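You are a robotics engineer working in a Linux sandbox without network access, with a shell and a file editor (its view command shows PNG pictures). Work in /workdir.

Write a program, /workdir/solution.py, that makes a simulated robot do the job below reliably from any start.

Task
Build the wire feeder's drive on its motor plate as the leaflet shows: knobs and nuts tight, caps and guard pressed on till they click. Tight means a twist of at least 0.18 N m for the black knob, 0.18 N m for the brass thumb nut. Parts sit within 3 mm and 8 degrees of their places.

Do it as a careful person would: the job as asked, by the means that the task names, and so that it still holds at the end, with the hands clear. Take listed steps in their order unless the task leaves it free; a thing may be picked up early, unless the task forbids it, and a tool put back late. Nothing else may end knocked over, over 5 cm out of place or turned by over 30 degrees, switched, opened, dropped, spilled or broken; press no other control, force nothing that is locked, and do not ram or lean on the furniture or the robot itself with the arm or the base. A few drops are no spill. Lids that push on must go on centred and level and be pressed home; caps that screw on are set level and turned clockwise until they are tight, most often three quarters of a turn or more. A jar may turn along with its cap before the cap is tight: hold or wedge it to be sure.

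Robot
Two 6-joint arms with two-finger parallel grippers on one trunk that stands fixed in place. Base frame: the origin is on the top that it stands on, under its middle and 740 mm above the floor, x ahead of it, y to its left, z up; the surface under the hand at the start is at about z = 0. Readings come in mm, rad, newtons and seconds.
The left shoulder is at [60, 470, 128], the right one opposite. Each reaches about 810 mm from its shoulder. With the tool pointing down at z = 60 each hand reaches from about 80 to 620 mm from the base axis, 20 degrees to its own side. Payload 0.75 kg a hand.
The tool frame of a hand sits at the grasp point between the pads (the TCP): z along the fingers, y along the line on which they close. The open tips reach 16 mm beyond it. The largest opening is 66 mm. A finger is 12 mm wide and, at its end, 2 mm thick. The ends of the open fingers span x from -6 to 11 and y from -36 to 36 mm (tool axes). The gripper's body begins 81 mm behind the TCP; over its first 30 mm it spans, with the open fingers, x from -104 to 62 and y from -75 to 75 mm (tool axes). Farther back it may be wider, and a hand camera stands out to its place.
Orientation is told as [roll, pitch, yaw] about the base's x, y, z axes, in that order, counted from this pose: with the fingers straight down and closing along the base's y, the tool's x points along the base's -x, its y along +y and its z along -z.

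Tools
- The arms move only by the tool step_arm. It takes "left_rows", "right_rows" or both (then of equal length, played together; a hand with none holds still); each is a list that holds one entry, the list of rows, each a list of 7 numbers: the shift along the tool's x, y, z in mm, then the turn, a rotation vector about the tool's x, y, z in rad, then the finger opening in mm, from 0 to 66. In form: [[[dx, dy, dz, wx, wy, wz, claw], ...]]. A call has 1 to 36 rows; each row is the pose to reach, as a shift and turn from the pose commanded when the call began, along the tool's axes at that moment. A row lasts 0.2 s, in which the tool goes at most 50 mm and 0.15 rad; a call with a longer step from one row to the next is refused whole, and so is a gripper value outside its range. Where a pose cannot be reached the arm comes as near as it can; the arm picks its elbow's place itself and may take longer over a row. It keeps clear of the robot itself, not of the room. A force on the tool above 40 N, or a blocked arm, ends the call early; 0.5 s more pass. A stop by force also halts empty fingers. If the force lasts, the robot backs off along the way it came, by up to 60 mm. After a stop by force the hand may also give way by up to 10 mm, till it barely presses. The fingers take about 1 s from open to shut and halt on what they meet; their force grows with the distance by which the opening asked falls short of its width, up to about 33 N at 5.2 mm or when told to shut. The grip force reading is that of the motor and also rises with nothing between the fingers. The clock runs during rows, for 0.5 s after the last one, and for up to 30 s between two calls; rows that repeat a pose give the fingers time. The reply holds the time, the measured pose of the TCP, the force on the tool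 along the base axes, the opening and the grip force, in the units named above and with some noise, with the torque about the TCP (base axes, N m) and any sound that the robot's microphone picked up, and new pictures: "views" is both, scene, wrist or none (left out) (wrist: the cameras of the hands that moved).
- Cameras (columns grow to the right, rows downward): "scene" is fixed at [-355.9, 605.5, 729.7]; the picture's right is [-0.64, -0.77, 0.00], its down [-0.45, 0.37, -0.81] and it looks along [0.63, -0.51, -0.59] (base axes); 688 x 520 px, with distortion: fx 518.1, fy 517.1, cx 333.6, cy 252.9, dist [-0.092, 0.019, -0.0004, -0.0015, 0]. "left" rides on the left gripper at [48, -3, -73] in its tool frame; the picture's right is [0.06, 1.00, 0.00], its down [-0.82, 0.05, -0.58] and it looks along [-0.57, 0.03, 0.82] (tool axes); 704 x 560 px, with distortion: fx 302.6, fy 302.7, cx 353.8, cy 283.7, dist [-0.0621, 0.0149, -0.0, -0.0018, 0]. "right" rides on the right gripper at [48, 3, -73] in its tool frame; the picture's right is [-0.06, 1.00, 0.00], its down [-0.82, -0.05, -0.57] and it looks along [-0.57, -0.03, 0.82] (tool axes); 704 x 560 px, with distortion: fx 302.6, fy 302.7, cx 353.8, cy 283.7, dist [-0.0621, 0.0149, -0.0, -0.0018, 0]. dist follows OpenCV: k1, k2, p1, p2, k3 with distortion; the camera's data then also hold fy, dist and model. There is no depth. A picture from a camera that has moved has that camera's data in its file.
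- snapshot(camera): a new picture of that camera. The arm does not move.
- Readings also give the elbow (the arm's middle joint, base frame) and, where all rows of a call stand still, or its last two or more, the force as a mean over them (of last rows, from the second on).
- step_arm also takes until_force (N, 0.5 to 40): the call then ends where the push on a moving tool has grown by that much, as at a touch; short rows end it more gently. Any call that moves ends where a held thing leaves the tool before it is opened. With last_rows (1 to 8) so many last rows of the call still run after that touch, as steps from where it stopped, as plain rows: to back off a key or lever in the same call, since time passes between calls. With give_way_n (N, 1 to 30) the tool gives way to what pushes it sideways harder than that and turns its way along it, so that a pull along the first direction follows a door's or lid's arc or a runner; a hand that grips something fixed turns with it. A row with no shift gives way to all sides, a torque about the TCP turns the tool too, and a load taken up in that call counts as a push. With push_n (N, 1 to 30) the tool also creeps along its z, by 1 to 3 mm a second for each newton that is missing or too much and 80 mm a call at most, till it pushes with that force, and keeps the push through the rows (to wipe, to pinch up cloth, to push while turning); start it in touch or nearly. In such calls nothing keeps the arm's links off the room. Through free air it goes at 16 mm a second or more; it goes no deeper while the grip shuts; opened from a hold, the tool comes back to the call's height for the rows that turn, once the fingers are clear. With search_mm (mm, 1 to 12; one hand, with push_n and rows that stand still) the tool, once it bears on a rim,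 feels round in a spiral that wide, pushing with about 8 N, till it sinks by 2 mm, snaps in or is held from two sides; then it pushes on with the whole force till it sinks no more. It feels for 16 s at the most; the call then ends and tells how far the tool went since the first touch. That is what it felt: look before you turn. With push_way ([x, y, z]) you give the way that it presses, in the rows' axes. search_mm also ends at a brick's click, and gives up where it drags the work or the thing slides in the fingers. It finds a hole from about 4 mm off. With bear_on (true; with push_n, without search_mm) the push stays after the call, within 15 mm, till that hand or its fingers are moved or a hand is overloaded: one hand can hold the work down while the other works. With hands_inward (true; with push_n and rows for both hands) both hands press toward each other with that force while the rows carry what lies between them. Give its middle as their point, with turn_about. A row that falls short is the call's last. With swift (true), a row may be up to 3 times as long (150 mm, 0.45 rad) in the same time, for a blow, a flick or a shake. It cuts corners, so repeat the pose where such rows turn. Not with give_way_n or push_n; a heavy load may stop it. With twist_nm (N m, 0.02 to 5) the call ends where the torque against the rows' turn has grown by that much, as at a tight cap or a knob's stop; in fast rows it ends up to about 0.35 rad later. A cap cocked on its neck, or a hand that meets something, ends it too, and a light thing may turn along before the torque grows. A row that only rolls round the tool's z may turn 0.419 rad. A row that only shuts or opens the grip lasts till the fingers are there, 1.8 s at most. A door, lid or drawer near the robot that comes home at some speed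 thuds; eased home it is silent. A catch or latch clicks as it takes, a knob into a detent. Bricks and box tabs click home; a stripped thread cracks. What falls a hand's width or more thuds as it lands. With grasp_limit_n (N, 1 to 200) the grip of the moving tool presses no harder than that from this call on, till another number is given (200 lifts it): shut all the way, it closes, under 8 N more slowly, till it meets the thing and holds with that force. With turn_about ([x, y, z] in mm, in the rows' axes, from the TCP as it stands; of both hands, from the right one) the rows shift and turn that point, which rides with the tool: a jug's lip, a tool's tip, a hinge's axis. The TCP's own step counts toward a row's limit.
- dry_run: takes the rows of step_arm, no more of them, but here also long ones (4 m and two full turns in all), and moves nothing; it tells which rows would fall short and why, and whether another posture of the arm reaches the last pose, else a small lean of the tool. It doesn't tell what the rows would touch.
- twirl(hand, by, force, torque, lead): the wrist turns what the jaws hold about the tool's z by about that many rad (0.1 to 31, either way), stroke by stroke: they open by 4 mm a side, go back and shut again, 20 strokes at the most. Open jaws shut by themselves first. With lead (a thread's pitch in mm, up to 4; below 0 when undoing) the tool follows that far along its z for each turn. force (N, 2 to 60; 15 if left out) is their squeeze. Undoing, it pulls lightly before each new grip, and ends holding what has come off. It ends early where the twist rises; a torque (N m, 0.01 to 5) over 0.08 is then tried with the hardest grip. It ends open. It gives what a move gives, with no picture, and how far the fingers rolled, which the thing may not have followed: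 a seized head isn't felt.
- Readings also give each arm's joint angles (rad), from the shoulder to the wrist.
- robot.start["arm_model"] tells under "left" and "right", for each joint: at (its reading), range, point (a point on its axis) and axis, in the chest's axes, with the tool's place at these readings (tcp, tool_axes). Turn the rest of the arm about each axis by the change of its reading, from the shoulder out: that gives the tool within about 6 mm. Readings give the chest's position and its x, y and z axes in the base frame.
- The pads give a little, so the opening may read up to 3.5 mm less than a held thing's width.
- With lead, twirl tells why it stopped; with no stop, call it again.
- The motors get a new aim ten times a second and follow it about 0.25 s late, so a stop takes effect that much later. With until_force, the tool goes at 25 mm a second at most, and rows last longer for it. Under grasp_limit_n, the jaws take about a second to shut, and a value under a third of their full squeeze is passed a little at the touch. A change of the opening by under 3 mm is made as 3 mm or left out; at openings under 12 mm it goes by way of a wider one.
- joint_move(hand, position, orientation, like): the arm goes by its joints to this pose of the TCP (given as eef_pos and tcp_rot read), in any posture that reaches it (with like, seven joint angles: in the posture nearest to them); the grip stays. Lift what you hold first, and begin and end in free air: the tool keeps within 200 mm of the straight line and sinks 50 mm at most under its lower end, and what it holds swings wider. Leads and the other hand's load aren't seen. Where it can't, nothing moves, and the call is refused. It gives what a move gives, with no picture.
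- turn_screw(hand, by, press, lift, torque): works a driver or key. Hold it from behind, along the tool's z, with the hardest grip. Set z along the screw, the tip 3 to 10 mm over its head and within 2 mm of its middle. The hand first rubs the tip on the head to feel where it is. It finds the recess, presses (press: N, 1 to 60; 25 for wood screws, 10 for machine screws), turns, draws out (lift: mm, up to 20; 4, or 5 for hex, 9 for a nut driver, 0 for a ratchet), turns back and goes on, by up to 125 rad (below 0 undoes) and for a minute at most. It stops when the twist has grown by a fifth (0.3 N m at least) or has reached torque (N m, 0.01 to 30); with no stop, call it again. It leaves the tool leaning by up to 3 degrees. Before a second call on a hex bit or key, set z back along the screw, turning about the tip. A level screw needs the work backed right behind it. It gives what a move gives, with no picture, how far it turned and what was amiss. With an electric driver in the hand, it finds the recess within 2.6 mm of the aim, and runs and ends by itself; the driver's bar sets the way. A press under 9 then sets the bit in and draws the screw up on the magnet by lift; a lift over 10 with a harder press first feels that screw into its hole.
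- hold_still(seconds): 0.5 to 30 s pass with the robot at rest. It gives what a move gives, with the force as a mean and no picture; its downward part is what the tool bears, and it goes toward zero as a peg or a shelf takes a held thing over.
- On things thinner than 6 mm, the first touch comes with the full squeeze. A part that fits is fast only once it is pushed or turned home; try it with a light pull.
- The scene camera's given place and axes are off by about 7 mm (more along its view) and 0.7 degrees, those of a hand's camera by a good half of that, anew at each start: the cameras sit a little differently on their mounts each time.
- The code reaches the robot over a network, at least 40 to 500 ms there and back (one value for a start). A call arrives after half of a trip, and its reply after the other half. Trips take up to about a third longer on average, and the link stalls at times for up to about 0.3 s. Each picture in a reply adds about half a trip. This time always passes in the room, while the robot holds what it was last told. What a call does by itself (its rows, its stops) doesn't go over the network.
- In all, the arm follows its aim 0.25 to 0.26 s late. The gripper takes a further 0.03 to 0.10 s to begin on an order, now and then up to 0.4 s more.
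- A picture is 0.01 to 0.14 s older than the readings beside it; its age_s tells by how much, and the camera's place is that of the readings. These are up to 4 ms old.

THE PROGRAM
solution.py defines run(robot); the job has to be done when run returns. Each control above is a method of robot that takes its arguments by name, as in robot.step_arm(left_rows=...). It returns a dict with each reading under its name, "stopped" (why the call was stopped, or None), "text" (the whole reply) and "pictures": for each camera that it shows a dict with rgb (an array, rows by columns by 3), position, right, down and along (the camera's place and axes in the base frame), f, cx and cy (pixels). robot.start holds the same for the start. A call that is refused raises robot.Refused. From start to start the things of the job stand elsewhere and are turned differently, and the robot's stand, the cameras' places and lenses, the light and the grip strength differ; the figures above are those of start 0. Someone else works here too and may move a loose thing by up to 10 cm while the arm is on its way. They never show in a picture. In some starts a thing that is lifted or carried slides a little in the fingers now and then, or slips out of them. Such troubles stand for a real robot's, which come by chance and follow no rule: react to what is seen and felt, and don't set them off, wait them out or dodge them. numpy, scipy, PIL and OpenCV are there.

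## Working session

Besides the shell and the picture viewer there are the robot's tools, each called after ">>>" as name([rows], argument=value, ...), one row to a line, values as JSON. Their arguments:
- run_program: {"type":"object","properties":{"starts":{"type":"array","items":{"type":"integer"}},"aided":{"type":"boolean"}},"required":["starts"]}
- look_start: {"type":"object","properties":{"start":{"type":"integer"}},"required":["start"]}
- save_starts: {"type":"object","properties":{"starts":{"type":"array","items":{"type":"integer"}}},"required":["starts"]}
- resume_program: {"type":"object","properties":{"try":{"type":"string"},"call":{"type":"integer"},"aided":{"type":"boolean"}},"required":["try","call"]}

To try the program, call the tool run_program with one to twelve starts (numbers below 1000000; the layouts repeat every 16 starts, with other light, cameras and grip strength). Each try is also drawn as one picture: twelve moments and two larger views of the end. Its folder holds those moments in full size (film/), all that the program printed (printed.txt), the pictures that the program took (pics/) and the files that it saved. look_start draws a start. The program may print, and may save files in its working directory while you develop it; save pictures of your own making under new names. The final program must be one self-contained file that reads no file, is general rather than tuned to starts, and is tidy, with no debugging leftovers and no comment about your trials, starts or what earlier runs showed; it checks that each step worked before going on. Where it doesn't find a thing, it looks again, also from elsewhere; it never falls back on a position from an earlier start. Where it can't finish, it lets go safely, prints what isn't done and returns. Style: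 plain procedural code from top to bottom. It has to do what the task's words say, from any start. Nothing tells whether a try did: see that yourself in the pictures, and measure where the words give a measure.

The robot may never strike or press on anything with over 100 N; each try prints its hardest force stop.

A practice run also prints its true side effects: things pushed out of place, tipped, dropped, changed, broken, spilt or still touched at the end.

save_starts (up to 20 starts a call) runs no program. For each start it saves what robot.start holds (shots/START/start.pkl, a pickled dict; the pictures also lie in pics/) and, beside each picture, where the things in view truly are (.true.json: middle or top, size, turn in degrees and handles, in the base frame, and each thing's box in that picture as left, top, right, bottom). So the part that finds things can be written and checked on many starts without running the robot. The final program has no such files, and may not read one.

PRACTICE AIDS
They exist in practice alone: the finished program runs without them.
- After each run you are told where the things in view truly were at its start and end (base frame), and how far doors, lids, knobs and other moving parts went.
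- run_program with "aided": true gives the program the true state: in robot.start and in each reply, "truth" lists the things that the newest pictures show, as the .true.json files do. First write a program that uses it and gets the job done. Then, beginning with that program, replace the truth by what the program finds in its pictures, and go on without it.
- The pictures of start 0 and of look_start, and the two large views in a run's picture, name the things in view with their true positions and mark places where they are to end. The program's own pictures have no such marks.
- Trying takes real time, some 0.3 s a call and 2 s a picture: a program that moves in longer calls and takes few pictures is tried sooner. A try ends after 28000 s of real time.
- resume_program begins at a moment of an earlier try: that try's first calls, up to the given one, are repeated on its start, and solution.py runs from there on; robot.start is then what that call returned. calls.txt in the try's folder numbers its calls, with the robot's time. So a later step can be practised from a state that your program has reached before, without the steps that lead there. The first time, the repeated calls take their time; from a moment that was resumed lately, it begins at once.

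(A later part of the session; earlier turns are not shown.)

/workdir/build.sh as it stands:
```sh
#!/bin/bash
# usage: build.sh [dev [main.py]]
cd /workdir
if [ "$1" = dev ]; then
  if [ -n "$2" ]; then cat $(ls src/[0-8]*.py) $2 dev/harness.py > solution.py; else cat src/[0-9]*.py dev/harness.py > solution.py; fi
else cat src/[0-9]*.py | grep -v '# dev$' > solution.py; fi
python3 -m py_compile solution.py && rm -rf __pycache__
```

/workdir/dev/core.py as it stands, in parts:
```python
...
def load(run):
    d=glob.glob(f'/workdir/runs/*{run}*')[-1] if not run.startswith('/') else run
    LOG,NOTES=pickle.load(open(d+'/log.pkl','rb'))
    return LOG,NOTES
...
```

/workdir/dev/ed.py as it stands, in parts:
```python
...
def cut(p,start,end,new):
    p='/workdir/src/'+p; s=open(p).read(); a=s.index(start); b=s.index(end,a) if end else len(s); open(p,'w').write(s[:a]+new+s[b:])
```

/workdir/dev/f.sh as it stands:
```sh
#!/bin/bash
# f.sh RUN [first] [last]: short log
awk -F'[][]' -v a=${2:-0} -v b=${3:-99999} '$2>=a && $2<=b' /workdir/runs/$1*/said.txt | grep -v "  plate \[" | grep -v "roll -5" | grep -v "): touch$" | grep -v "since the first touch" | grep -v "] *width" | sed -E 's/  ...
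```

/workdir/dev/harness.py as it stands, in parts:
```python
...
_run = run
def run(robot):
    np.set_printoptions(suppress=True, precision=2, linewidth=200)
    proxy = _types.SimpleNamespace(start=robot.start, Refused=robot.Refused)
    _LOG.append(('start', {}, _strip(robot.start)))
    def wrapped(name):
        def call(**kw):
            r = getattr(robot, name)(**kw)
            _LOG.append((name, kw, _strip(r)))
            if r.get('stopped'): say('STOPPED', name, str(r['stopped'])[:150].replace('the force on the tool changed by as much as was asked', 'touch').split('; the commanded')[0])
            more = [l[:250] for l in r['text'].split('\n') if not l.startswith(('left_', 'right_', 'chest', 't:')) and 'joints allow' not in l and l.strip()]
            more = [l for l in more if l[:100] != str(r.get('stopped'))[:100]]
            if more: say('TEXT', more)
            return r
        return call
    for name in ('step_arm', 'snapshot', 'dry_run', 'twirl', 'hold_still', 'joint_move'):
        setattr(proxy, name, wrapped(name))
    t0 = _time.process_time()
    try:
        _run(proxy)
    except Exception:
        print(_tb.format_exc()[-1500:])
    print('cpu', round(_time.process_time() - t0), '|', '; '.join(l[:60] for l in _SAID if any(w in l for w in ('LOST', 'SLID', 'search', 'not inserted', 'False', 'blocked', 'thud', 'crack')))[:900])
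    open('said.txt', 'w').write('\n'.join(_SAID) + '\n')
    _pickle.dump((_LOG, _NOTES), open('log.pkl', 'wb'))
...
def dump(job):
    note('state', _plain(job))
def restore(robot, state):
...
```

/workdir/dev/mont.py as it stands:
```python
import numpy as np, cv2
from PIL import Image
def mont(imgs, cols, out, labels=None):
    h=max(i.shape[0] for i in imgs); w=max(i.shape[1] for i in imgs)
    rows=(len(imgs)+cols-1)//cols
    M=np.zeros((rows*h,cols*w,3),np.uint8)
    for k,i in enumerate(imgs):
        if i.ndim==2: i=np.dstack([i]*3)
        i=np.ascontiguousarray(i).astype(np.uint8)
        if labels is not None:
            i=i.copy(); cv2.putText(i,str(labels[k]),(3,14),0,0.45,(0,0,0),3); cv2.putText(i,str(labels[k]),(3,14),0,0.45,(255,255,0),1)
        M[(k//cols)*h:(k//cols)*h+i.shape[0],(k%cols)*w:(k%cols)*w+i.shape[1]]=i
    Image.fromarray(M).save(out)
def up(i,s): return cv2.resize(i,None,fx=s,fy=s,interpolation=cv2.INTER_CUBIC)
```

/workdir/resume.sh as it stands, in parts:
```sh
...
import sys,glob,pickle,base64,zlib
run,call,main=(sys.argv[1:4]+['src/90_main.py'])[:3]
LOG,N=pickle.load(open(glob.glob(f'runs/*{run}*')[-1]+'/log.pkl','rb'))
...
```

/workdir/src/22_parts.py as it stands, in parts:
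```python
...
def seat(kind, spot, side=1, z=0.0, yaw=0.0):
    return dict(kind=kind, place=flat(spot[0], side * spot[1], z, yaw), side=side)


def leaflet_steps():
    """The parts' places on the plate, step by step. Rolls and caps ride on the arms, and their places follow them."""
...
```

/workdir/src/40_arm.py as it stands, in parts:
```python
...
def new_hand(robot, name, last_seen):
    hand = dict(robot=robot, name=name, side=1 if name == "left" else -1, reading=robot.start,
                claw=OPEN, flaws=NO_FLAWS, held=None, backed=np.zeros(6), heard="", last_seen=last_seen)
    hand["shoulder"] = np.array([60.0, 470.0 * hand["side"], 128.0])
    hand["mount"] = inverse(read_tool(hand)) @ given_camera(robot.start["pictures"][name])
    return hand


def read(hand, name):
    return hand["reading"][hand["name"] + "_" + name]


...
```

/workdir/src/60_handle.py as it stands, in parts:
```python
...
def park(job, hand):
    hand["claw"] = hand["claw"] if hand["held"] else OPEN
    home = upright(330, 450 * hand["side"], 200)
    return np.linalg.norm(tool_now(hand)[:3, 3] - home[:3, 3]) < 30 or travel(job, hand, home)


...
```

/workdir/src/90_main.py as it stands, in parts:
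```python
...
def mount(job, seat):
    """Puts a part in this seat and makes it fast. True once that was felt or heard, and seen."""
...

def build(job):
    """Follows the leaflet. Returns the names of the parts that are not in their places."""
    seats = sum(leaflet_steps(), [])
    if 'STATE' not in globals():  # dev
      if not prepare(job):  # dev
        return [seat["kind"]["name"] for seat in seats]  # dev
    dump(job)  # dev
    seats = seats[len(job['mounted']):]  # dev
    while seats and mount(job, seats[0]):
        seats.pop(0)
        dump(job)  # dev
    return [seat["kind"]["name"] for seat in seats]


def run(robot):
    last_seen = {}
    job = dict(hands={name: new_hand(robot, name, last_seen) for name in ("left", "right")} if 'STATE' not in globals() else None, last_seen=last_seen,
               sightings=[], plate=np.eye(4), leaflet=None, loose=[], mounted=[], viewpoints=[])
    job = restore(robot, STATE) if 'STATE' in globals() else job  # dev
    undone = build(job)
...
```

```bash
cd /workdir/dev && cat ed.py && python3 - <<'E'
from ed import *
cut('90_main.py','def build(job):','def run(robot):','''def build(job):
    """Follows the leaflet. Returns the names of the parts that are not in their places."""
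    seats = sum(leaflet_steps(), [])
    if prepare(job):
        dump(job)  # dev
        seats = seats[len(job['mounted']):]  # dev
        while seats and mount(job, seats[0]):
            seats.pop(0)
            dump(job)  # dev
    return [seat["kind"]["name"] for seat in seats]


def new_job(robot):
    last_seen = {}
    return dict(hands={name: new_hand(robot, name, last_seen) for name in ("left", "right")}, last_seen=last_seen,
                sightings=[], plate=np.eye(4), leaflet=None, loose=[], mounted=[], viewpoints=[])


''')
s=open('../src/90_main.py').read()
s=s[:s.index('def run(robot):')]+'''def run(robot):
    job = new_job(robot)
    undone = build(job)
    for hand in job["hands"].values():
        park(job, hand)
    print("Not done: " + ", ".join(undone) if undone else "The drive is built.")
'''
open('../src/90_main.py','w').write(s)
h=open('harness.py').read()
h+='''if 'STATE' in globals():
    def new_job(robot): return restore(robot, STATE)
    def prepare(job): return True
'''
open('harness.py','w').write(h)
E
cd .. && ./build.sh dev && tail -30 src/90_main.py; nproc; ls -la runs | tail -25
```

```text
def sub(p,a,b):
    p='/workdir/src/'+p; s=open(p).read(); assert a in s,(p,a); open(p,'w').write(s.replace(a,b))
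def cut(p,start,end,new):
    p='/workdir/src/'+p; s=open(p).read(); a=s.index(start); b=s.index(end,a) if end else len(s); open(p,'w').write(s[:a]+new+s[b:])
            return True
        if place is not None:
            note_on_plate(job, kind, place)
    return False


def build(job):
    """Follows the leaflet. Returns the names of the parts that are not in their places."""
    seats = sum(leaflet_steps(), [])
    if prepare(job):
        dump(job)  # dev
        seats = seats[len(job['mounted']):]  # dev
        while seats and mount(job, seats[0]):
            seats.pop(0)
            dump(job)  # dev
    return [seat["kind"]["name"] for seat in seats]


def new_job(robot):
    last_seen = {}
    return dict(hands={name: new_hand(robot, name, last_seen) for name in ("left", "right")}, last_seen=last_seen,
                sightings=[], plate=np.eye(4), leaflet=None, loose=[], mounted=[], viewpoints=[])


def run(robot):
    job = new_job(robot)
    undone = build(job)
    for hand in job["hands"].values():
        park(job, hand)
    print("Not done: " + ", ".join(undone) if undone else "The drive is built.")
2
drwxr-xr-x  4 agent agent 4096 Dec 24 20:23 007_start0
drwxr-xr-x  4 agent agent 4096 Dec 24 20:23 007_start11
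drwxr-xr-x  4 agent agent 4096 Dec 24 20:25 007_start5
drwxr-xr-x  4 agent agent 4096 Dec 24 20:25 007_start8
drwxr-xr-x  4 agent agent 4096 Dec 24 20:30 008_start0
drwxr-xr-x  4 agent agent 4096 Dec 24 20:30 008_start11
drwxr-xr-x  4 agent agent 4096 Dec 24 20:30 008_start14
drwxr-xr-x  4 agent agent 4096 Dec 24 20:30 008_start25
drwxr-xr-x  4 agent agent 4096 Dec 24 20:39 008_start3
drwxr-xr-x  4 agent agent 4096 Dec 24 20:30 008_start7
drwxr-xr-x  4 agent agent 4096 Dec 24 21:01 009_start3
drwxr-xr-x  4 agent agent 4096 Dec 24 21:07 010_start3
drwxr-xr-x  4 agent agent 4096 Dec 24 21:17 011_start3
drwxr-xr-x  4 agent agent 4096 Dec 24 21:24 012_start3
drwxr-xr-x  4 agent agent 4096 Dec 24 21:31 013_start0
drwxr-xr-x  4 agent agent 4096 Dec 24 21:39 014_start0
drwxr-xr-x  4 agent agent 4096 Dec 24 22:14 015_start0
drwxr-xr-x  4 agent agent 4096 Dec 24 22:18 016_start0
drwxr-xr-x  4 agent agent 4096 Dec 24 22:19 017_start3
drwxr-xr-x  4 agent agent 4096 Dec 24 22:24 018_start0
drwxr-xr-x  4 agent agent 4096 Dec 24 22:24 018_start3
drwxr-xr-x  4 agent agent 4096 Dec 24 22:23 018_start5
drwxr-xr-x  4 agent agent 4096 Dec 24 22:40 019_start2
drwxr-xr-x  4 agent agent 4096 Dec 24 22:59 020_start2
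drwxr-xr-x  4 agent agent 4096 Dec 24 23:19 021_start2
```

>>> run_program(starts=[4], aided=true)

```text
start 4: the program ran to its end; ended at 1570 s after 556 calls; force stops 0; side effects: none; picture: runs/022_start4/film.png
truly, at the start (base frame, mm): brass pinion middle [231.0, 380.0, 10.0], turned 95.0 degrees; blue inlet guide middle [56.0, 162.0, 14.0], turned -178.0 degrees; black middle guide middle [459.0, -104.0, 14.0], turned 153.0 degrees; brass outlet guide middle [454.0, 77.0, 14.0], turned 132.0 degrees; white gear middle [520.0, 352.0, 11.0], turned -119.0 degrees; yellow drive roll middle [465.0, 219.0, 6.0], turned -139.0 degrees; green pressure arm middle [293.0, 279.0, 16.0], turned 145.0 degrees; silver pressure roll middle [385.0, 366.0, 6.0], turned 96.0 degrees; white gear middle [57.0, -105.0, 11.0], turned -113.0 degrees; yellow drive roll middle [505.0, -295.0, 6.0], turned 105.0 degrees; green pressure arm middle [150.0, -275.0, 16.0], turned 42.0 degrees; silver pressure roll middle [443.0, -399.0, 6.0], turned -22.0 degrees; black knob middle [288.0, 193.0, 14.0], turned 70.0 degrees; red cap middle [227.0, 156.0, 7.0], turned -112.0 degrees; brass thumb nut middle [105.0, 216.0, 9.0], turned -82.0 degrees; black knob middle [487.0, -222.0, 14.0], turned -39.0 degrees
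truly, at the end (base frame, mm): brass pinion middle [237.0, 0.0, 60.0], turned 25.0 degrees; blue inlet guide middle [275.0, 71.0, 64.0], turned -90.0 degrees; black middle guide middle [275.0, 0.0, 64.0], turned -90.0 degrees; brass outlet guide middle [275.0, -71.0, 64.0], turned 91.0 degrees; white gear middle [257.0, 32.0, 61.0], turned -171.0 degrees; yellow drive roll middle [257.0, 31.0, 66.0], turned 160.0 degrees; green pressure arm middle [301.0, 52.0, 66.0], turned -110.0 degrees; silver pressure roll middle [294.0, 32.0, 66.0], turned -44.0 degrees; white gear middle [257.0, -32.0, 61.0], turned -94.0 degrees; yellow drive roll middle [257.0, -32.0, 66.0], turned 174.0 degrees; green pressure arm middle [302.0, -52.0, 66.0], turned 109.0 degrees; silver pressure roll middle [294.0, -32.0, 66.0], turned 126.0 degrees; black knob middle [256.0, 32.0, 86.0], turned 49.0 degrees; red cap middle [293.0, 32.0, 80.0], turned -73.0 degrees; brass thumb nut middle [309.0, 74.0, 83.0], turned -127.0 degrees; black knob middle [256.0, -32.0, 86.0], turned 17.0 degrees
The drive is built.
cpu 114 | [388] LOST brass thumb nut [313.39  80.63  99.8 ]; [391] mounted? brass thumb nut False True; [446] LOST brass thumb nut [296.74 -81.63 102.21]; [449] mounted? brass thumb nut False True
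```

View /workdir/runs/022_start4/film.png

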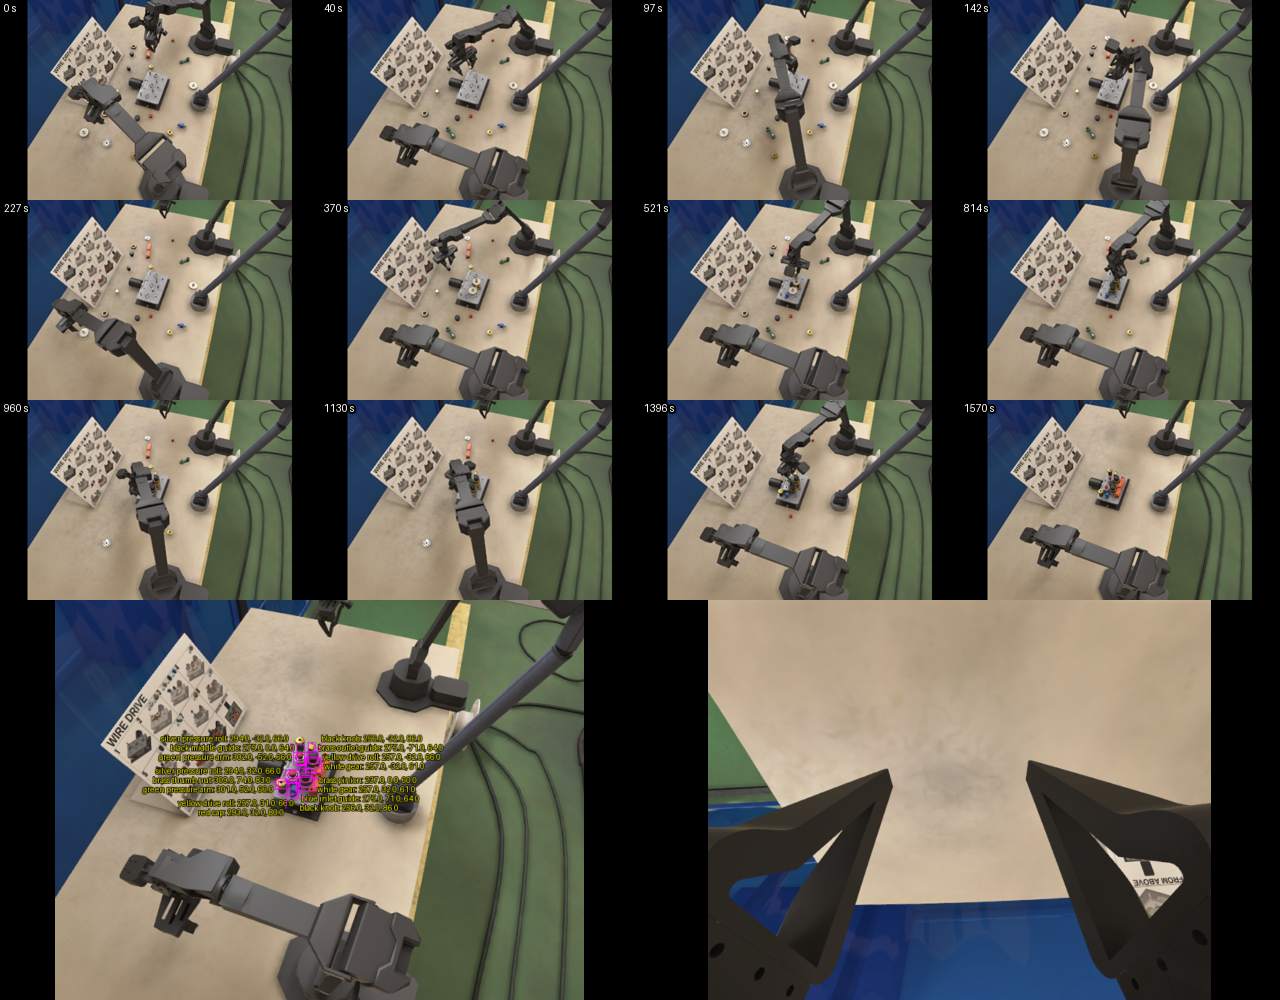

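```bash
cd /workdir && W=150 dev/f.sh 022 60 | grep -v "roll 5.5" | grep -v "out of reach" | head -330
```

```text
[61] [266.1 -1.7 50. 0. 0. -0.0] [0, 0, 0, 0, 0, 0, 0, 0, 0, 0, 0, 0]
[64] look_at left [55.3 160.6 13.8] ['blue inlet guide', [55.0, 161.0], 0.5]
[67] look_at right [444.4 -405.1 5.6] ['silver pressure roll', [439.0, -401.0], 0.8]
[67] [0, 0, 0, 0, 0, 0, 0, 0, 0, 0, 0, 0]
[67] direct left 0.9 0.4
[70] pick white gear left [522.4 347.6 9.1] [[520.2, 348.7, 11.2], 0.5]
[74] at grip [-0.6 0.6 1.4] 0.4
[78] held [-0.2, 0.1, 0.4, 0.1, -1.3, -0.0] 0.4 0.4
[78] offset [0.5 1.2 40.9 -0.3 -1.0 0.1]
[82] lined [0.0 0.1 40.0]
[83] down [0.1 -0.2 0.6] [-0.7, 2.0, 0.6]
[84] held [-0.2, 0.1, 0.3, -0.1, -0.4, -0.0] 0.3 0.4
[84] offset [0.3 -0.0 0.2 0.0 -0.3 0.1]
[87] examine white gear [0.1, -0.0, -0.6, -0.6, -0.6, 0.0, 0.3] [-0.0, 0.1, 1.4, 1.0, -0.6, 0.0, 0.3]
[87] mounted? white gear True True
[87] direct right 0.8 0.4
[90] pick white gear right [55.6 -105.6 9.9] [[55.8, -105.5, 11.9], 0.7]
[93] at grip [-1.0 0.4 0.7] 0.4
[97] held [-0.1, -0.0, -0.1, 0.0, -0.8, 0.0] 0.4 0.4
[97] slid? [-0.4, -0.1, 0.8, 0.3, -0.1, 0.0] 0.4 
[97] offset [-3.5 0.9 43.4 0.1 -0.3 0.4]
[99] lined [0.5 -0.3 39.8]
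[100] down [0.4 0.0 1.2 ] [0.0, 0.0, 3.0]
[101] held [-0.2, -0.0, 0.3, 0.1, 0.3, -0.0] 0.3 0.4
[101] slid? [-0.4, 0.0, 0.6, 0.4, 0.4, 0.0] 0.3 
[101] offset [0.0 0.1 0.4 0.2 0.1 0.1]
[104] examine white gear [0.1, 0.1, 1.2, -0.9, -0.6, -0.0, 0.3] [0.0, -0.1, 4.4, 0.4, -0.8, -0.0, 0.3]
[104] mounted? white gear True True
[104] direct left -0.2 -0.6
[107] pick brass pinion left [231.5 377.6 10.0] [[231.9, 378.0, 10.5], 0.7]
[110] at grip [0.4 -0.3 0.8] 0.5
[114] held [-0.3, 0.2, 0.5, -0.0, 0.5, -0.0] 0.5 0.5
[114] offset [-0.3 0.5 28.1 0.9 0.5 0.3]
[118] lined [-0.1 -0.4 26.7]
[119] down [-0.1 -0.5 0.7] [-0.5, 1.7, -0.2]
[120] held [-0.1, 0.1, 0.2, -0.1, 0.2, -0.0] 0.5 0.5
[120] offset [-0.3 -0.0 0.6 -0.1 0.6 0.4]
[123] examine brass pinion [-0.3, 0.0, -0.1, -0.0, -0.1, 0.0, 0.6] [-0.1, 0.4, 1.3, -0.4, -0.2, 0.0, 0.6]
[123] mounted? brass pinion True True
[123] direct right 0.6 0.4
[126] pick black middle guide right [456.4 -108.5 13.1] [[457.7, -107.2, 13.7], 0.9]
[130] at grip [0.3 -0.0 2.3] 0.7
[134] held [0.2, -0.1, 0.5, 0.0, -0.0, -0.2] 0.6 0.7
[134] offset [1.3 -0.6 18.0 0.1 -0.1 0.3 ]
[138] lined [0.7 0.1 15.8]
[139] down [0.5 0.5 -0.2] [-1.0, -3.4, 5.4]
[140] held [0.1, 0.1, -0.1, -0.1, 0.1, 0.3] 0.6 0.7
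[140] slid? [0.2, 0.1, -0.3, -0.3, -0.1, 0.2] 0.6 
[140] offset [-0.6 0.4 -0.2 -0.1 0.3 -0.3]
[143] examine black middle guide [0.0, -0.2, 0.8, 0.5, 0.5, -0.4, 0.6] [-0.0, -0.2, 1.1, 0.5, 0.5, -0.6, 0.6]
[143] mounted? black middle guide True True
[143] direct left 0.7 0.4
[147] pick blue inlet guide left [55.3 160.8 14.0] [[54.6, 161.3, 13.5], 0.7]
[151] at grip [-0.8 -0.1 -0.6] 0.7
[156] held [0.0, 0.1, 0.0, -0.1, 0.0, 0.4] 0.6 0.7
[156] slid? [-0.1, 0.1, 0.4, -0.3, -0.1, 0.4] 0.6 
[156] offset [-2.1 2.5 14.3 0.2 0.4 -0.2]
[157] lined [-0.1 0.2 13.1]
[158] down [-0.6 -0.2 0.7] [-0.2, 1.3, 1.0]
[159] held [-0.0, -0.0, 0.1, -0.0, -0.1, -0.1] 0.6 0.7
[159] slid? [-0.0, 0.0, -0.0, 0.0, -0.4, -0.1] 0.6 
[159] offset [0.4 -0.2 0.6 0.4 -0.3 0.2]
[162] examine blue inlet guide [0.1, -0.1, 1.3, -0.3, 0.4, -0.2, 0.6] [0.1, -0.1, 1.6, -0.3, 0.1, -0.2, 0.6]
[162] mounted? blue inlet guide True True
[162] shift left
[164] pick brass outlet guide left [453.4 75.0 13.1] [[453.5, 74.0, 12.0], 0.7]
[167] at grip [-0.8 -2.2 1.8 ] 0.6
[171] held [0.3, 0.0, -0.4, -0.1, 0.4, -0.3] 0.6 0.6
[171] put_down left [120. -21.2 0. 0. 0. 1.5]
[173] down [2.0 -0.5 4.1 ] [-0.1, -2.4, 1.8]
[175] direct right 0.9 0.4
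[178] pick brass outlet guide right [122.1 -20.6 13.4] [[122.4, -18.1, 13.9], 0.8]
[182] at grip [-0.1 -0.3 -1.2] 0.6
[186] held [0.2, -0.0, 0.1, 0.2, 0.5, 0.4] 0.6 0.6
[186] offset [-0.3 0.1 15. -0.6 0.4 -0.5]
[186] lined [-0.3 -0.0 14.9]
[187] down [-0.4 -0.2 5.6] [-1.5, -3.8, -1.8]
[188] felt [-1.2 0.7 0.6] [2.4, -3.5, 6.3]
[189] held [0.0, -0.0, 0.0, 0.2, 0.1, -0.3] 0.6 0.6
[189] offset [0.4 0.4 0.2 -2.2 0.1 -0.7]
[192] examine brass outlet guide [-0.2, 0.1, 1.3, 0.1, 0.1, 0.6, 0.6] [-0.2, 0.2, 1.7, 0.0, -0.0, 0.5, 0.6]
[192] mounted? brass outlet guide True True
[195] look_at left [311.1 219.2 7.5] ['black knob', [288.0, 191.0], 1.0]
[195] direct left 0.7 0.2
[197] pick yellow drive roll left [464.8 214.8 4.3] [[465.5, 216.1, 4.3], 0.9]
[201] at grip [-1.2 0.8 -0.2] 0.8
[205] held [0.2, 0.2, 0.1, 0.2, 0.2, -0.0] 0.8 0.8
[205] offset [-0.8 1.2 32.4 0.2 0.6 -0.0]
[207] lined [0.4 -0.3 30.4]
[208] down [0.2 -1.1 -0.6] [0.0, -1.1, 3.1]
[209] held [0.0, -0.0, 0.0, 0.2, 0.5, -0.0] 0.7 0.8
[209] slid? [-0.0, -0.0, 0.1, 0.4, 0.5, -0.0] 0.7 
[209] offset [1.1 -0.4 -0.6 -0.0 0.2 0.0]
[212] examine yellow drive roll [0.2, -1.1, -0.4, 0.6, 0.1, 0.0, 0.8] [0.2, -1.0, -0.3, 0.7, 0.1, 0.0, 0.8]
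[212] mounted? yellow drive roll True True
[212] direct right 0.7 0.2
[215] pick yellow drive roll right [498.7 -299.3 6.5] [[501.7, -297.5, 5.3], 0.8]
[218] at grip [0.5 0.2 0.9] 0.8
[222] held [0.0, -0.1, -0.1, 0.0, 0.3, -0.0] 0.7 0.8
[222] offset [-0.8 -1.0 32.6 -0.6 0.4 -0.4 ]
[223] lined [-0.1 0.1 31.1]
[224] down [0.1 0.5 -0.3] [1.0, 1.6, 2.0]
[225] held [-0.1, 0.0, 0.1, -0.1, 0.6, -0.0] 0.7 0.8
[225] offset [0.5 -0.1 -0.5 0.0 -0.0 0.0]
[228] examine yellow drive roll [0.3, 0.5, -0.5, -0.4, 0.1, -0.0, 0.7] [0.3, 0.4, -0.4, -0.5, 0.1, -0.0, 0.7]
[228] mounted? yellow drive roll True True
[228] direct left 0.9 0.4
[231] pick black knob left [288.0 190.8 14.1] [[287.9, 191.2, 14.3], 1.0]
[234] at grip [-0.4 -1.2 0.3] 0.8
[238] held [-0.1, 0.2, 0.1, 0.0, -0.2, 0.2] 0.5 0.8
[238] slid? [1.5, 0.1, -2.3, 0.5, 13.0, 0.0] 0.4 
[238] offset [1.3 2.2 21.6 0.0 -0.1 -0.0]
[240] lined [-0.1 -0.0 18.7 ]
[241] down [-0.6 -0.2 11.7] [-2.0, 3.2, -0.3]
[242] felt [0.0 0.2 6.7] [0.4, -4.7, 10.1]
[243] roll 2.7 2.7 [255.0 31.0 111.6] 24.7 M0.00 [-2.2, 0.1, 0.8]
[246] roll 5.6 5.5 [256.8 29.3 112.6] 26.5 M0.00 [-0.4, -1.2, 0.1]
[260] STOP left hand: the torque grew by the amount asked
[261] roll 0.1 0.0 [254.3 30.4 105.5 ] 24.5 M0.20 [-0.7, 0.3, -2.2]
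[262] roll 0.0 0.0 [254.4 30.5 105.5 ] 24.5 M0.30 [-0.4, -1.4, 0.4]
[265] examine black knob [-0.3, 0.3, -0.7, 0.1, 0.2, 25.9, 0.5] [-0.7, 0.5, 0.6, 0.0, -0.3, 26.1, 0.6]
[265] mounted? black knob True True
[268] look_at right [466.7 -191.2 14.5] ['black knob', [484.0, -224.0], 0.6]
[268] direct right 0.9 0.4
[270] pick black knob right [483.9 -224.4 14.5] [[483.8, -224.4, 14.5], 0.9]
[273] at grip [-0.3 -1.7 -0.4] 0.8
[277] held [-0.2, 0.0, 0.6, 0.0, -0.9, 0.4] 0.6 0.8
[277] slid? [3.1, 3.1, -7.0, 7.4, 31.6, 24.4] 0.5 
[277] offset [-1.1 -1.2 19.0 0.0 -1.2 -0.3]
[279] lined [-0.6 0.2 18.3]
[280] down [-0.4 -0.2 7.2] [-0.6, -1.8, 2.1]
[281] roll 2.8 2.8 [255.4 -33.7 111.6] 25.9 M0.00 [-1.6, -2.4, 5.3]
[305] STOP right hand: the torque grew by the amount asked
[306] roll 0.1 0.0 [256.6 -35. 103.5] 24.7 M0.10 [-1.3, -2.4, 3.3]
[307] roll 0.0 0.0 [256.1 -34.5 103.5] 24.5 M0.20 [0.3, -1.5, 1.9]
[308] roll 0.0 0.0 [255.7 -34.0 103.2] 24.5 M0.40 [1.0, 1.9, 1.8]
[311] examine black knob [-0.1, -0.1, 0.6, -0.3, -0.3, 40.0, 0.6] [-0.1, -0.2, 1.1, -0.1, -0.3, 39.9, 0.6]
[311] mounted? black knob True True
[311] direct left 0.6 0.4
[314] pick green pressure arm left [293.6 276.7 15.7] [[293.0, 276.5, 15.6], 0.7]
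[318] at grip [-0.6 0.3 1.0] 0.7
[322] held [0.0, 0.1, -0.1, 0.2, -0.3, -0.3] 0.7 0.7
[322] offset [-0.8 -1.2 42.7 1.0 -0.3 0.0]
[324] lined [-0.2 -0.3 43.8 ]
[325] down [0.2 0.5 29.5] [0.1, 0.3, -3.0]
[326] felt [-0.1 -0.3 -1.4] [3.6, -1.5, 7.1]
[327] held [0.2, -0.1, -1.7, 0.5, -0.7, -2.3] 0.5 0.7
[327] slid? [0.1, -0.0, -1.7, 0.7, -0.4, -2.3] 0.6 
[327] offset [-0.0 -0.1 0.2 1.0 0.7 0.8]
[328] roll 0.0 0.0 [309.2 71.6 78.1] 20.5 M0.00 [3.6, -0.2, 4.1]
[331] examine green pressure arm [-0.3, -0.2, -0.1, -0.2, -1.0, -1.1, 0.7] [-0.4, -0.4, 0.6, 0.2, -0.4, -0.9, 0.7]
[331] mounted? green pressure arm True True
[331] direct right 0.7 0.4
[334] pick green pressure arm right [146.8 -275.8 15.6] [[147.5, -274.9 , 15.0], 0.7]
[337] at grip [-0.1 0.7 1.4] 0.6
[341] held [-0.6, -0.0, -0.2, -0.2, -0.1, -0.9] 0.7 0.6
[341] offset [-0.4 0.2 45.3 0.0 0.2 0.7]
[341] lined [0.3 -0.2 45.3]
[342] down [-1. 0.0 0.3] [-0.2, -1.0, 0.1]
[343] held [-0.0, 0.0, -0.0, 0.1, -0.1, 0.4] 0.5 0.6
[343] slid? [0.1, -0.1, -1.4, -0.4, 2.0, 0.2] 0.6 
[343] offset [-0.1 0.8 -0.0 0.7 0.2 0.3]
[344] roll 0.0 0.0 [306.5 -74.8 78.6] 20.9 M-0.00 [1.4, 0.6, 0.0]
[347] examine green pressure arm [-0.0, 0.2, -0.0, -0.4, 0.4, 0.2, 0.7] [-0.2, 0.1, 0.5, -0.4, 0.7, 0.2, 0.7]
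[347] mounted? green pressure arm True True
[347] direct left 0.9 0.5
[350] pick brass thumb nut left [104.7 214.7 9.8] [[105.0, 214.9, 9.9], 0.8]
[353] at grip [-0.3 -0.3 1.4] 0.7
[357] held [0.1, 0.1, -0.1, 0.0, 0.0, 0.0] 0.6 0.7
[357] slid? [0.4, 0.1, -0.5, 0.1, 1.1, 0.0] 0.6 
[357] offset [-1.1 0.8 21.3 0.1 -0.1 -0.1]
[361] lined [-0.0 0.1 20.7]
[362] down [-0.1 0.8 9.5] [-1.3, 2.6, -2.3]
[363] roll 2.7 2.7 [307.7 72.6 107.5] 25.2 M0.00 [-1.2, 4.8, -0.4]
[379] STOP left hand: the torque grew by the amount asked
[380] roll 0.1 0.1 [307.2 76.1 99.8 ] 23.9 M0.10 [-3.1, 4.4, 3.8]
[381] roll 0.0 0.0 [307.5 76.2 99.7] 23.9 M0.10 [-3.6, 6.8, 3.5]
[382] roll 0.0 0.0 [307.7 76.3 99.8] 23.9 M0.30 [-3.0, 6.7, 1.5]
[383] roll 0.0 0.0 [308.6 77.0 99.5] 23.4 M0.10 [-3.0, 6.8, 2.7]
[384] roll 0.0 0.0 [309.0 77.8 99.7] 23.0 M0.10 [-3.7, 6.2, 2.4]
[385] roll 0.0 0.0 [309.4 78.3 100.0] 22.9 M0.10 [-5.2, 9.0, 1.4]
[386] roll 0.0 0.0 [310.0 79.4 99.7] 22.5 M0.00 [-3.6, 8.4, 2.8]
[387] roll 0.1 0.1 [311.7 79.8 99.9] 21.2 M-0.00 [-2.2, 7.6, 4.2]
[388] roll 0.1 0.1 [313.3 80.6 99.8 ] 20.0 M0.10 [-2.2, 10.3, -1.2]
[388] LOST brass thumb nut [313.3 80.6 99.8 ]
[391] examine brass thumb nut [0.3, 0.1, -1.0, 0.2, 0.2, 0.0, 0.6] [0.6, 0.4, 0.7, -0.3, 0.6, 0.0, 0.6]
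[391] mounted? brass thumb nut False True
[391] direct left 1.0 0.5
[396] at grip [0.6 -0.1 -2.1 ] 0.7
[398] STOP left hand: the torque grew by the amount asked
[398] roll 2.7 0.1 [308.9 70.7 97.4] 25.6 M-0.00 [0.3, -0.4, 1.3]
[399] roll 0.1 0.1 [308.8 70.7 97.4] 24.8 M0.10 [1.4, -1.1, 0.5]
[400] roll 0.0 0.0 [308.7 70.6 97.4] 24.5 M0.00 [-1.0, 1.6, -1.5]
[401] roll 0.1 0.1 [308.2 71.7 97.6] 24.3 M0.20 [-2.0, 2.1, -1.5]
[402] roll 0.0 0.0 [308.1 72.2 97.5] 24.5 M0.40 [-1.1, 0.8, 4.6]
[405] examine brass thumb nut [0.2, 0.2, 0.4, -0.2, 0.1, 0.0, 0.7] [0.2, 0.6, 1.6, -0.5, 0.1, 0.0, 0.7]
[405] mounted? brass thumb nut True True
[405] direct right 1.0 0.5
[408] pick brass thumb nut right [330.6 -164.0 9.0] [[331.9, -162.8, 9.0], 1.1]
[411] at grip [1.2 0.1 -0.0] 0.7
[415] held [0.4, -0.0, -0.1, -0.0, -0.8, 0.0] 0.6 0.7
[415] slid? [0.4, -0.0, -0.1, -0.2, -0.2, 0.0] 0.6 
[415] offset [-1.4 -1.7 20.1 0.1 -1.1 -0.4]
[417] lined [-0.4 -0.3 19.2]
[418] down [-0.4 0. 8.8] [-0.8, -0.5, -4.0]
[419] roll 2.7 2.7 [307.3 -78.3 105.2] 24.7 M0.00 [-5.6, -9.2, 6.6]
[435] STOP right hand: the torque grew by the amount asked
[436] roll 0.1 0.1 [307.0 -78.8 102.6 ] 24.5 M0.10 [-3.7, -5.1, 3.9]
[437] roll 0.1 0.1 [306.5 -79.1 102.7] 24.1 M0.10 [-3.2, -6.6, 5.3]
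[438] roll 0.0 0.0 [306.0 -79.4 102.7] 23.9 M0.10 [-3.5, -7.7, 3.2]
[439] roll 0.0 0.0 [305.5 -79.7 102.5] 23.9 M0.20 [-5.3, -8.1, 4.6]
[440] roll 0.0 0.0 [305.1 -79.8 102.5] 23.9 M0.20 [-5.0, -7.2, 5.7]
[441] roll 0.0 0.0 [304.5 -79.8 102.7] 23.8 M0.30 [-4.0, -7.3, 5.7]
[442] roll 0.0 0.0 [304.2 -79.9 102.6] 23.9 M0.30 [-5.1, -7.3, 4.0]
[443] roll 0.0 0.1 [303.1 -80.1 102.5] 23.2 M0.00 [-8.5, -11.7, 5.4]
[444] roll 0.1 0.1 [301.0 -80.2 102.4] 21.8 M0.10 [-8.8, -12.6, 6.0]
[445] roll 0.0 0.0 [300.3 -80.2 102.6] 21.2 M0.10 [-8.9, -12.6, 8.3]
[446] roll 0.0 0.1 [296.7 -81.6 102.2] 13.5 M0.00 [-14.1, -18.7, 6.5]
[446] LOST brass thumb nut [296.7 -81.6 102.2]
[449] examine brass thumb nut [-0.0, -0.1, -0.2, 0.2, -0.1, -0.0, 0.6] [-0.4, -0.3, 1.0, 0.3, -0.4, 0.0, 0.6]
[449] mounted? brass thumb nut False True
[449] direct right 1.0 0.5
[454] at grip [0.3 0.8 -0.6] 0.7
[456] STOP right hand: the torque grew by the amount asked
[456] roll 2.8 0.4 [308.4 -75.4 98.8] 25.4 M-0.00 [-0.3, 0.4, -0.9]
[457] roll 0.1 0.0 [308.5 -75.5 98.9] 24.8 M0.20 [-0.3, -1.9, -1.7]
[458] roll 0.0 0.0 [308.5 -75.5 98.9] 25.0 M0.20 [1.0, 1.5, 1.6]
[459] roll 0.0 0.0 [308.6 -75.6 98.9] 24.8 M0.10 [0.6, 2.1, 2.1]
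[460] roll 0.0 0.0 [308.7 -75.7 98.9] 24.7 M0.10 [0.9, -0.4, -0.1]
[461] roll 0.1 0.1 [308.0 -75.9 98.9] 24.3 M0.20 [-0.8, -3.1, 0.1]
[462] roll 0.0 0.0 [307.1 -76.0 99.1] 24.5 M0.30 [-0.9, -2.6, -1.2]
[465] examine brass thumb nut [-0.2, -0.1, -0.3, 0.0, -0.1, -0.0, 0.6] [-0.6, -0.2, 1.3, 0.0, -0.6, -0.0, 0.7]
[465] mounted? brass thumb nut True True
[465] direct left -1.5 -2.0
[468] pick silver pressure roll left [385.1 361.1 5.3] [[385.4, 363.1, 5.1], 0.6]
[471] at grip [-0.2 0.1 -1.8] 0.8
[475] held [0.4, 0.2, -0.4, 0.1, 0.5, 0.0] 0.8 0.8
[475] offset [-1.5 0.7 33.0 0.1 0.7 -0.1]
[476] lined [0.1 -0.2 28.0]
[477] down [0.7 0.0 0.8] [0.6, 0.6, 2.8]
[478] held [0.0, 0.0, 0.0, -0.0, 0.3, -0.0] 0.8 0.8
[478] offset [-0.6 0.5 0.8 0.2 0.1 0.1]
[481] examine silver pressure roll [0.5, -0.1, 0.0, 0.2, -0.4, -0.0, 0.8] [0.7, -0.1, 0.5, 0.2, -0.6, -0.0, 0.8]
[481] mounted? silver pressure roll True True
[481] direct right -0.3 -0.8
[484] pick silver pressure roll right [439.1 -401.3 6.0] [[439.1, -401.4, 6.1], 0.7]
[487] at grip [-0.1 -0.0 -0.3] 0.8
[492] held [0.1, -0.0, -0.2, 0.1, 0.5, 0.0] 0.8 0.8
[492] offset [-2.6 -0.1 31.1 0.0 0.6 -0.2]
[493] lined [-0.1 -0.0 28.1 ]
[494] down [0.4 -0.2 1.0] [0.9, 1.2, 0.5]
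[495] held [-0.0, 0.0, 0.1, -0.1, 0.7, 0.0] 0.8 0.8
[495] offset [-0.9 0.1 1.1 -0.0 0.5 -0.6]
[498] examine silver pressure roll [0.4, -0.3, 0.7, 0.2, -0.4, -0.0, 0.8] [0.5, -0.5, 1.2, -0.1, -0.7, 0.0, 0.8]
[498] mounted? silver pressure roll True True
[498] direct left 0.9 0.4
[501] pick red cap left [226.0 153.6 6.4] [[227.1, 153.9, 7.3], 0.8]
[504] at grip [-0.5 0.6 1.0] 0.6
[508] held [-0.0, 0.1, -0.0, 0.0, -0.2, -0.0] 0.8 0.6
[508] offset [-0.3 1.4 16.9 -0.0 -0.3 -0.0]
[512] lined [0.0 0.1 15.3]
[513] down [0.1 -0.4 1.2] [-0.3, 0.8, 4.4]
[514] held [0.1, 0.0, 0.2, 0.0, 0.1, -0.0] 0.7 0.6
[514] offset [-0.2 -0.3 0.9 -0.0 0.2 0.1]
[515] TEXT ['heard: snap']
[515] press [294.1 29.4 91.2] [-5.4, 10.3, 21.7] snap
[518] examine red cap [0.2, -0.1, -0.6, 0.0, 0.1, 0.0, 0.8] [-0.1, 0.0, 0.4, -0.1, -0.2, 0.0, 0.8]
[518] mounted? red cap True True
[518] direct right 0.8 0.4
[521] pick red cap right [266.7 -436.7 7.0] [[267.9, -435.7, 6.7], 1.0]
[524] at grip [-0.4 0.4 -1.3] 0.7
[528] held [0.1, -0.1, -0.4, -0.0, -0.3, -0.0] 0.7 0.7
[528] offset [-0.5 -1.4 16.3 -0.4 -0.3 0.0]
[529] lined [-0.0 0.1 13.5 ]
[530] down [0.9 0.3 1.1] [0.3, 1.1, 3.8]
[531] held [0.0, 0.0, 0.3, 0.0, 0.0, 0.0] 0.6 0.7
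[531] slid? [6.0, -0.2, -7.7, -0.3, 7.1, 0.0] 0.5 
[531] offset [0.8 0.1 0.9 0.5 0.1 0.0]
[532] TEXT ['heard: snap']
[532] press [295.4 -33.4 89.3] [-5.6, -11.1, 21.1] snap
[535] examine red cap [0.3, 0.0, -0.2, 0.1, 0.1, -0.0, 0.7] [0.0, -0.0, 0.7, 0.2, -0.1, -0.0, 0.7]
[535] mounted? red cap True True
[535] direct right 0.7 0.4
[537] pick orange gear guard right [394.8 -290.8 18.0] [[395.8, -291.0, 18.0], 0.5]
[540] at grip [0.8 3.4 -0.7] 0.7
[542] at grip [0.6 -0.8 -1.0] 0.7
[546] held [-0.2, 0.1, -0.3, -0.2, 0.4, -0.0] 0.7 0.7
[546] offset [1.8 -2.0 27.3 -0.4 0.0 0.0]
[548] lined [0.5 0.4 26.5 ]
[549] down [0.2 -0.3 7.1] [-0.3, 0.0, -2.1]
[550] felt [-0.0 -0.9 2.6] [5.1, 14.6, 8.6]
[551] held [0.2, -0.0, -0.3, -0.1, 0.9, 0.0] 0.7 0.7
[551] offset [-0.0 -0.8 1.8 0.2 -0.1 0.3]
[552] TEXT ['heard: snap']
[552] press [225.2 0.8 91.9] [0.0, 1.5, 25.3] snap
[555] examine orange gear guard [0.2, -0.3, 1.5, -0.4, 0.4, -0.2, 0.7] [0.2, -0.3, 1.5, -0.4, 0.3, -0.2, 0.7]
[555] mounted? orange gear guard True True
```

```bash
cd /workdir/dev && cat core.py | head -60; python3 - <<'E'
import pickle,glob
import numpy as np
LOG,N=pickle.load(open(glob.glob('../runs/022*')[0]+'/log.pkl','rb'))
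for i in range(536,len(LOG)):
    r=LOG[i][2]
    t=r.get('truth')
    if t:
        g=[x for x in (t if isinstance(t,list) else t.get('things',[])) if 'guard' in str(x.get('name'))]
        print(i,len(t),g, r['right_eef_pos'])
print(LOG[551][2]['truth'])
E
```

```text
import glob, pickle, sys, time, json, types
def note(*a, **k): pass
def say(*a): print(*[np.round(x, 2) if isinstance(x, (float, np.ndarray, np.floating)) else x for x in a])
for _f in sorted(glob.glob('/workdir/src/[0-9]*.py')):
    exec(compile(open(_f).read(), _f, 'exec'))
from mont import mont, up
np.set_printoptions(suppress=True, precision=2, linewidth=170)
DEG=np.array([1,1,1,57.3,57.3,57.3])
def draw(view, items, box=None, s=3, blockers=(), pad=12):
    """items: list of (shape, place)"""
    E=[seen_edges(view,sh,pl,blockers) for sh,pl in items]
    U=[pixels(view,carry(pl,e[0])) for (sh,pl),e in zip(items,E)]
    if box is None:
        a=np.vstack(U) if U else []; box=np.r_[a.min(0)-pad,a.max(0)+pad].astype(int) if len(a) else (0,0,704,560)
    x0,y0,x1,y1=max(box[0],0),max(box[1],0),box[2],box[3]
    if s>50: s=s/max(x1-x0,y1-y0)
    im=up(np.ascontiguousarray(np.clip(view['rgb'][y0:y1,x0:x1]*view.get('gain',1),0,255).astype(np.uint8)),s)
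    for u,e in zip(U,E):
        for (x,y),w in zip(u,e[2]):
            cv2.circle(im,(int(round((x-x0+0.5)*s-0.5)),int(round((y-y0+0.5)*s-0.5))),1 if s>2.5 else 0,(255,0,255) if w>0.9 else (0,255,255),-1)
    return im
def load(run):
    d=glob.glob(f'/workdir/runs/*{run}*')[-1] if not run.startswith('/') else run
    LOG,NOTES=pickle.load(open(d+'/log.pkl','rb'))
    return LOG,NOTES
def full(r):
    r=dict(r)
    if r.get('pictures'): r['pictures']={h:{k:(cv2.imdecode(v,1) if k=='rgb' else v) for k,v in p.items()} for h,p in r['pictures'].items()}
    return r
def hands_of(LOG,flaws=None):
    rb=types.SimpleNamespace(start=full(LOG[0][2])); H={h:new_hand(rb,h,{}) for h in ('left','right')}
    for h in flaws or (): H[h]['flaws']=flaws[h]
    return H
def view_at(LOG,i,H):
    r=full(LOG[i][2]); h=[k for k in r['pictures'] if k!='scene'][0]; H[h]['reading']=r
    return view_of(H[h],r['pictures'][h])
def offset_of(N): return ([a[1] for n,a,k in N if a[0]=='offset'] or [0])[0]
def pic(LOG,N,call):
    r=full(LOG[call-offset_of(N)][2]); p=list(r['pictures'].values())[0]['rgb']
    return np.clip(p*(165/max(np.percentile(p[:230],70),10)),0,255).astype(np.uint8)
536 16 [] [393.5, -289.1, 99.3]
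537 16 [] [393.4, -289.2, 99.0]
538 16 [] [395.5, -285.9, 59.3]
539 16 [] [397.2, -284.8, 42.9]
540 16 [] [397.1, -284.9, 42.7]
541 16 [] [393.1, -285.9, 42.3]
542 16 [] [393.0, -286.0, 42.2]
543 16 [] [392.9, -286.1, 41.9]
544 16 [] [221.2, 7.9, 129.1]
545 16 [] [226.2, 6.1, 115.2]
546 16 [] [226.7, 5.9, 114.8]
547 16 [] [223.7, 6.3, 116.7]
548 16 [] [225.1, 7.9, 113.9]
549 16 [] [225.0, 6.9, 94.5]
550 16 [] [224.7, 6.3, 90.1]
551 16 [] [224.7, 6.3, 90.2]
552 16 [] [224.6, 6.5, 89.0]
553 16 [] [232.3, 5.4, 87.5]
554 16 [] [226.0, -1.4, 108.0]
555 16 [] [225.8, -1.4, 108.8]
556 16 [] [333.2, -450.9, 201.2]
[{'name': 'brass pinion', 'centre': [237.0, 0.0, 60.0], 'size': [27.0, 27.0, 20.0], 'yaw': 25.0, 'tilt': 0, 'foot_top_z': [50.0, 70.0]}, {'name': 'blue inlet guide', 'centre': [275.0, 71.0, 64.0], 'size': [46.0, 14.0, 28.0], 'yaw': -90.0, 'tilt': 0, 'foot_top_z': [50.0, 78.0]}, {'name': 'black middle guide', 'centre': [275.0, 0.0, 64.0], 'size': [36.0, 14.0, 28.0], 'yaw': -90.0, 'tilt': 0, 'foot_top_z': [50.0, 78.0]}, {'name': 'brass outlet guide', 'centre': [275.0, -71.0, 64.0], 'size': [46.0, 14.0, 28.0], 'yaw': 91.0, 'tilt': 0, 'foot_top_z': [50.0, 78.0]}, {'name': 'white gear', 'centre': [257.0, 32.0, 61.0], 'size': [45.0, 45.0, 22.0], 'yaw': -171.0, 'tilt': 0, 'foot_top_z': [50.0, 72.0]}, {'name': 'yellow drive roll', 'centre': [257.0, 31.0, 66.0], 'size': [37.0, 37.0, 12.0], 'yaw': 160.0, 'tilt': 0, 'foot_top_z': [60.0, 72.0]}, {'name': 'green pressure arm', 'centre': [301.0, 52.0, 66.0], 'size': [68.0, 24.0, 31.0], 'yaw': -110.0, 'tilt': 0, 'foot_top_z': [50.0, 81.0]}, {'name': 'silver pressure roll', 'centre': [294.0, 32.0, 66.0], 'size': [37.0, 37.0, 12.0], 'yaw': -44.0, 'tilt': 0, 'foot_top_z': [60.0, 72.0]}, {'name': 'white gear', 'centre': [257.0, -32.0, 61.0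], 'size': [45.0, 45.0, 22.0], 'yaw': -94.0, 'tilt': 0, 'foot_top_z': [50.0, 72.0]}, {'name': 'yellow drive roll', 'centre': [257.0, -32.0, 66.0], 'size': [37.0, 37.0, 12.0], 'yaw': 174.0, 'tilt': 0, 'foot_top_z': [60.0, 72.0]}, {'name': 'green pressure arm', 'centre': [302.0, -52.0, 66.0], 'size': [68.0, 24.0, 31.0], 'yaw': 109.0, 'tilt': 0, 'foot_top_z': [50.0, 81.0]}, {'name': 'silver pressure roll', 'centre': [294.0, -32.0, 66.0], 'size': [37.0, 37.0, 12.0], 'yaw': 126.0, 'tilt': 0, 'foot_top_z': [60.0, 72.0]}, {'name': 'black knob', 'centre': [256.0, 32.0, 86.0], 'size': [28.0, 28.0, 28.0], 'yaw': 49.0, 'tilt': 0, 'foot_top_z': [72.0, 100.0]}, {'name': 'red cap', 'centre': [293.0, 32.0, 80.0], 'size': [18.0, 18.0, 14.0], 'yaw': -73.0, 'tilt': 0, 'foot_top_z': [73.0, 87.0]}, {'name': 'brass thumb nut', 'centre': [309.0, 74.0, 83.0], 'size': [26.0, 26.0, 18.0], 'yaw': -127.0, 'tilt': 0, 'foot_top_z': [74.0, 92.0]}, {'name': 'black knob', 'centre': [256.0, -32.0, 86.0], 'size': [28.0, 28.0, 28.0], 'yaw': 17.0, 'tilt': 0, 'foot_top_z': [72.0, 100.0]}]
```

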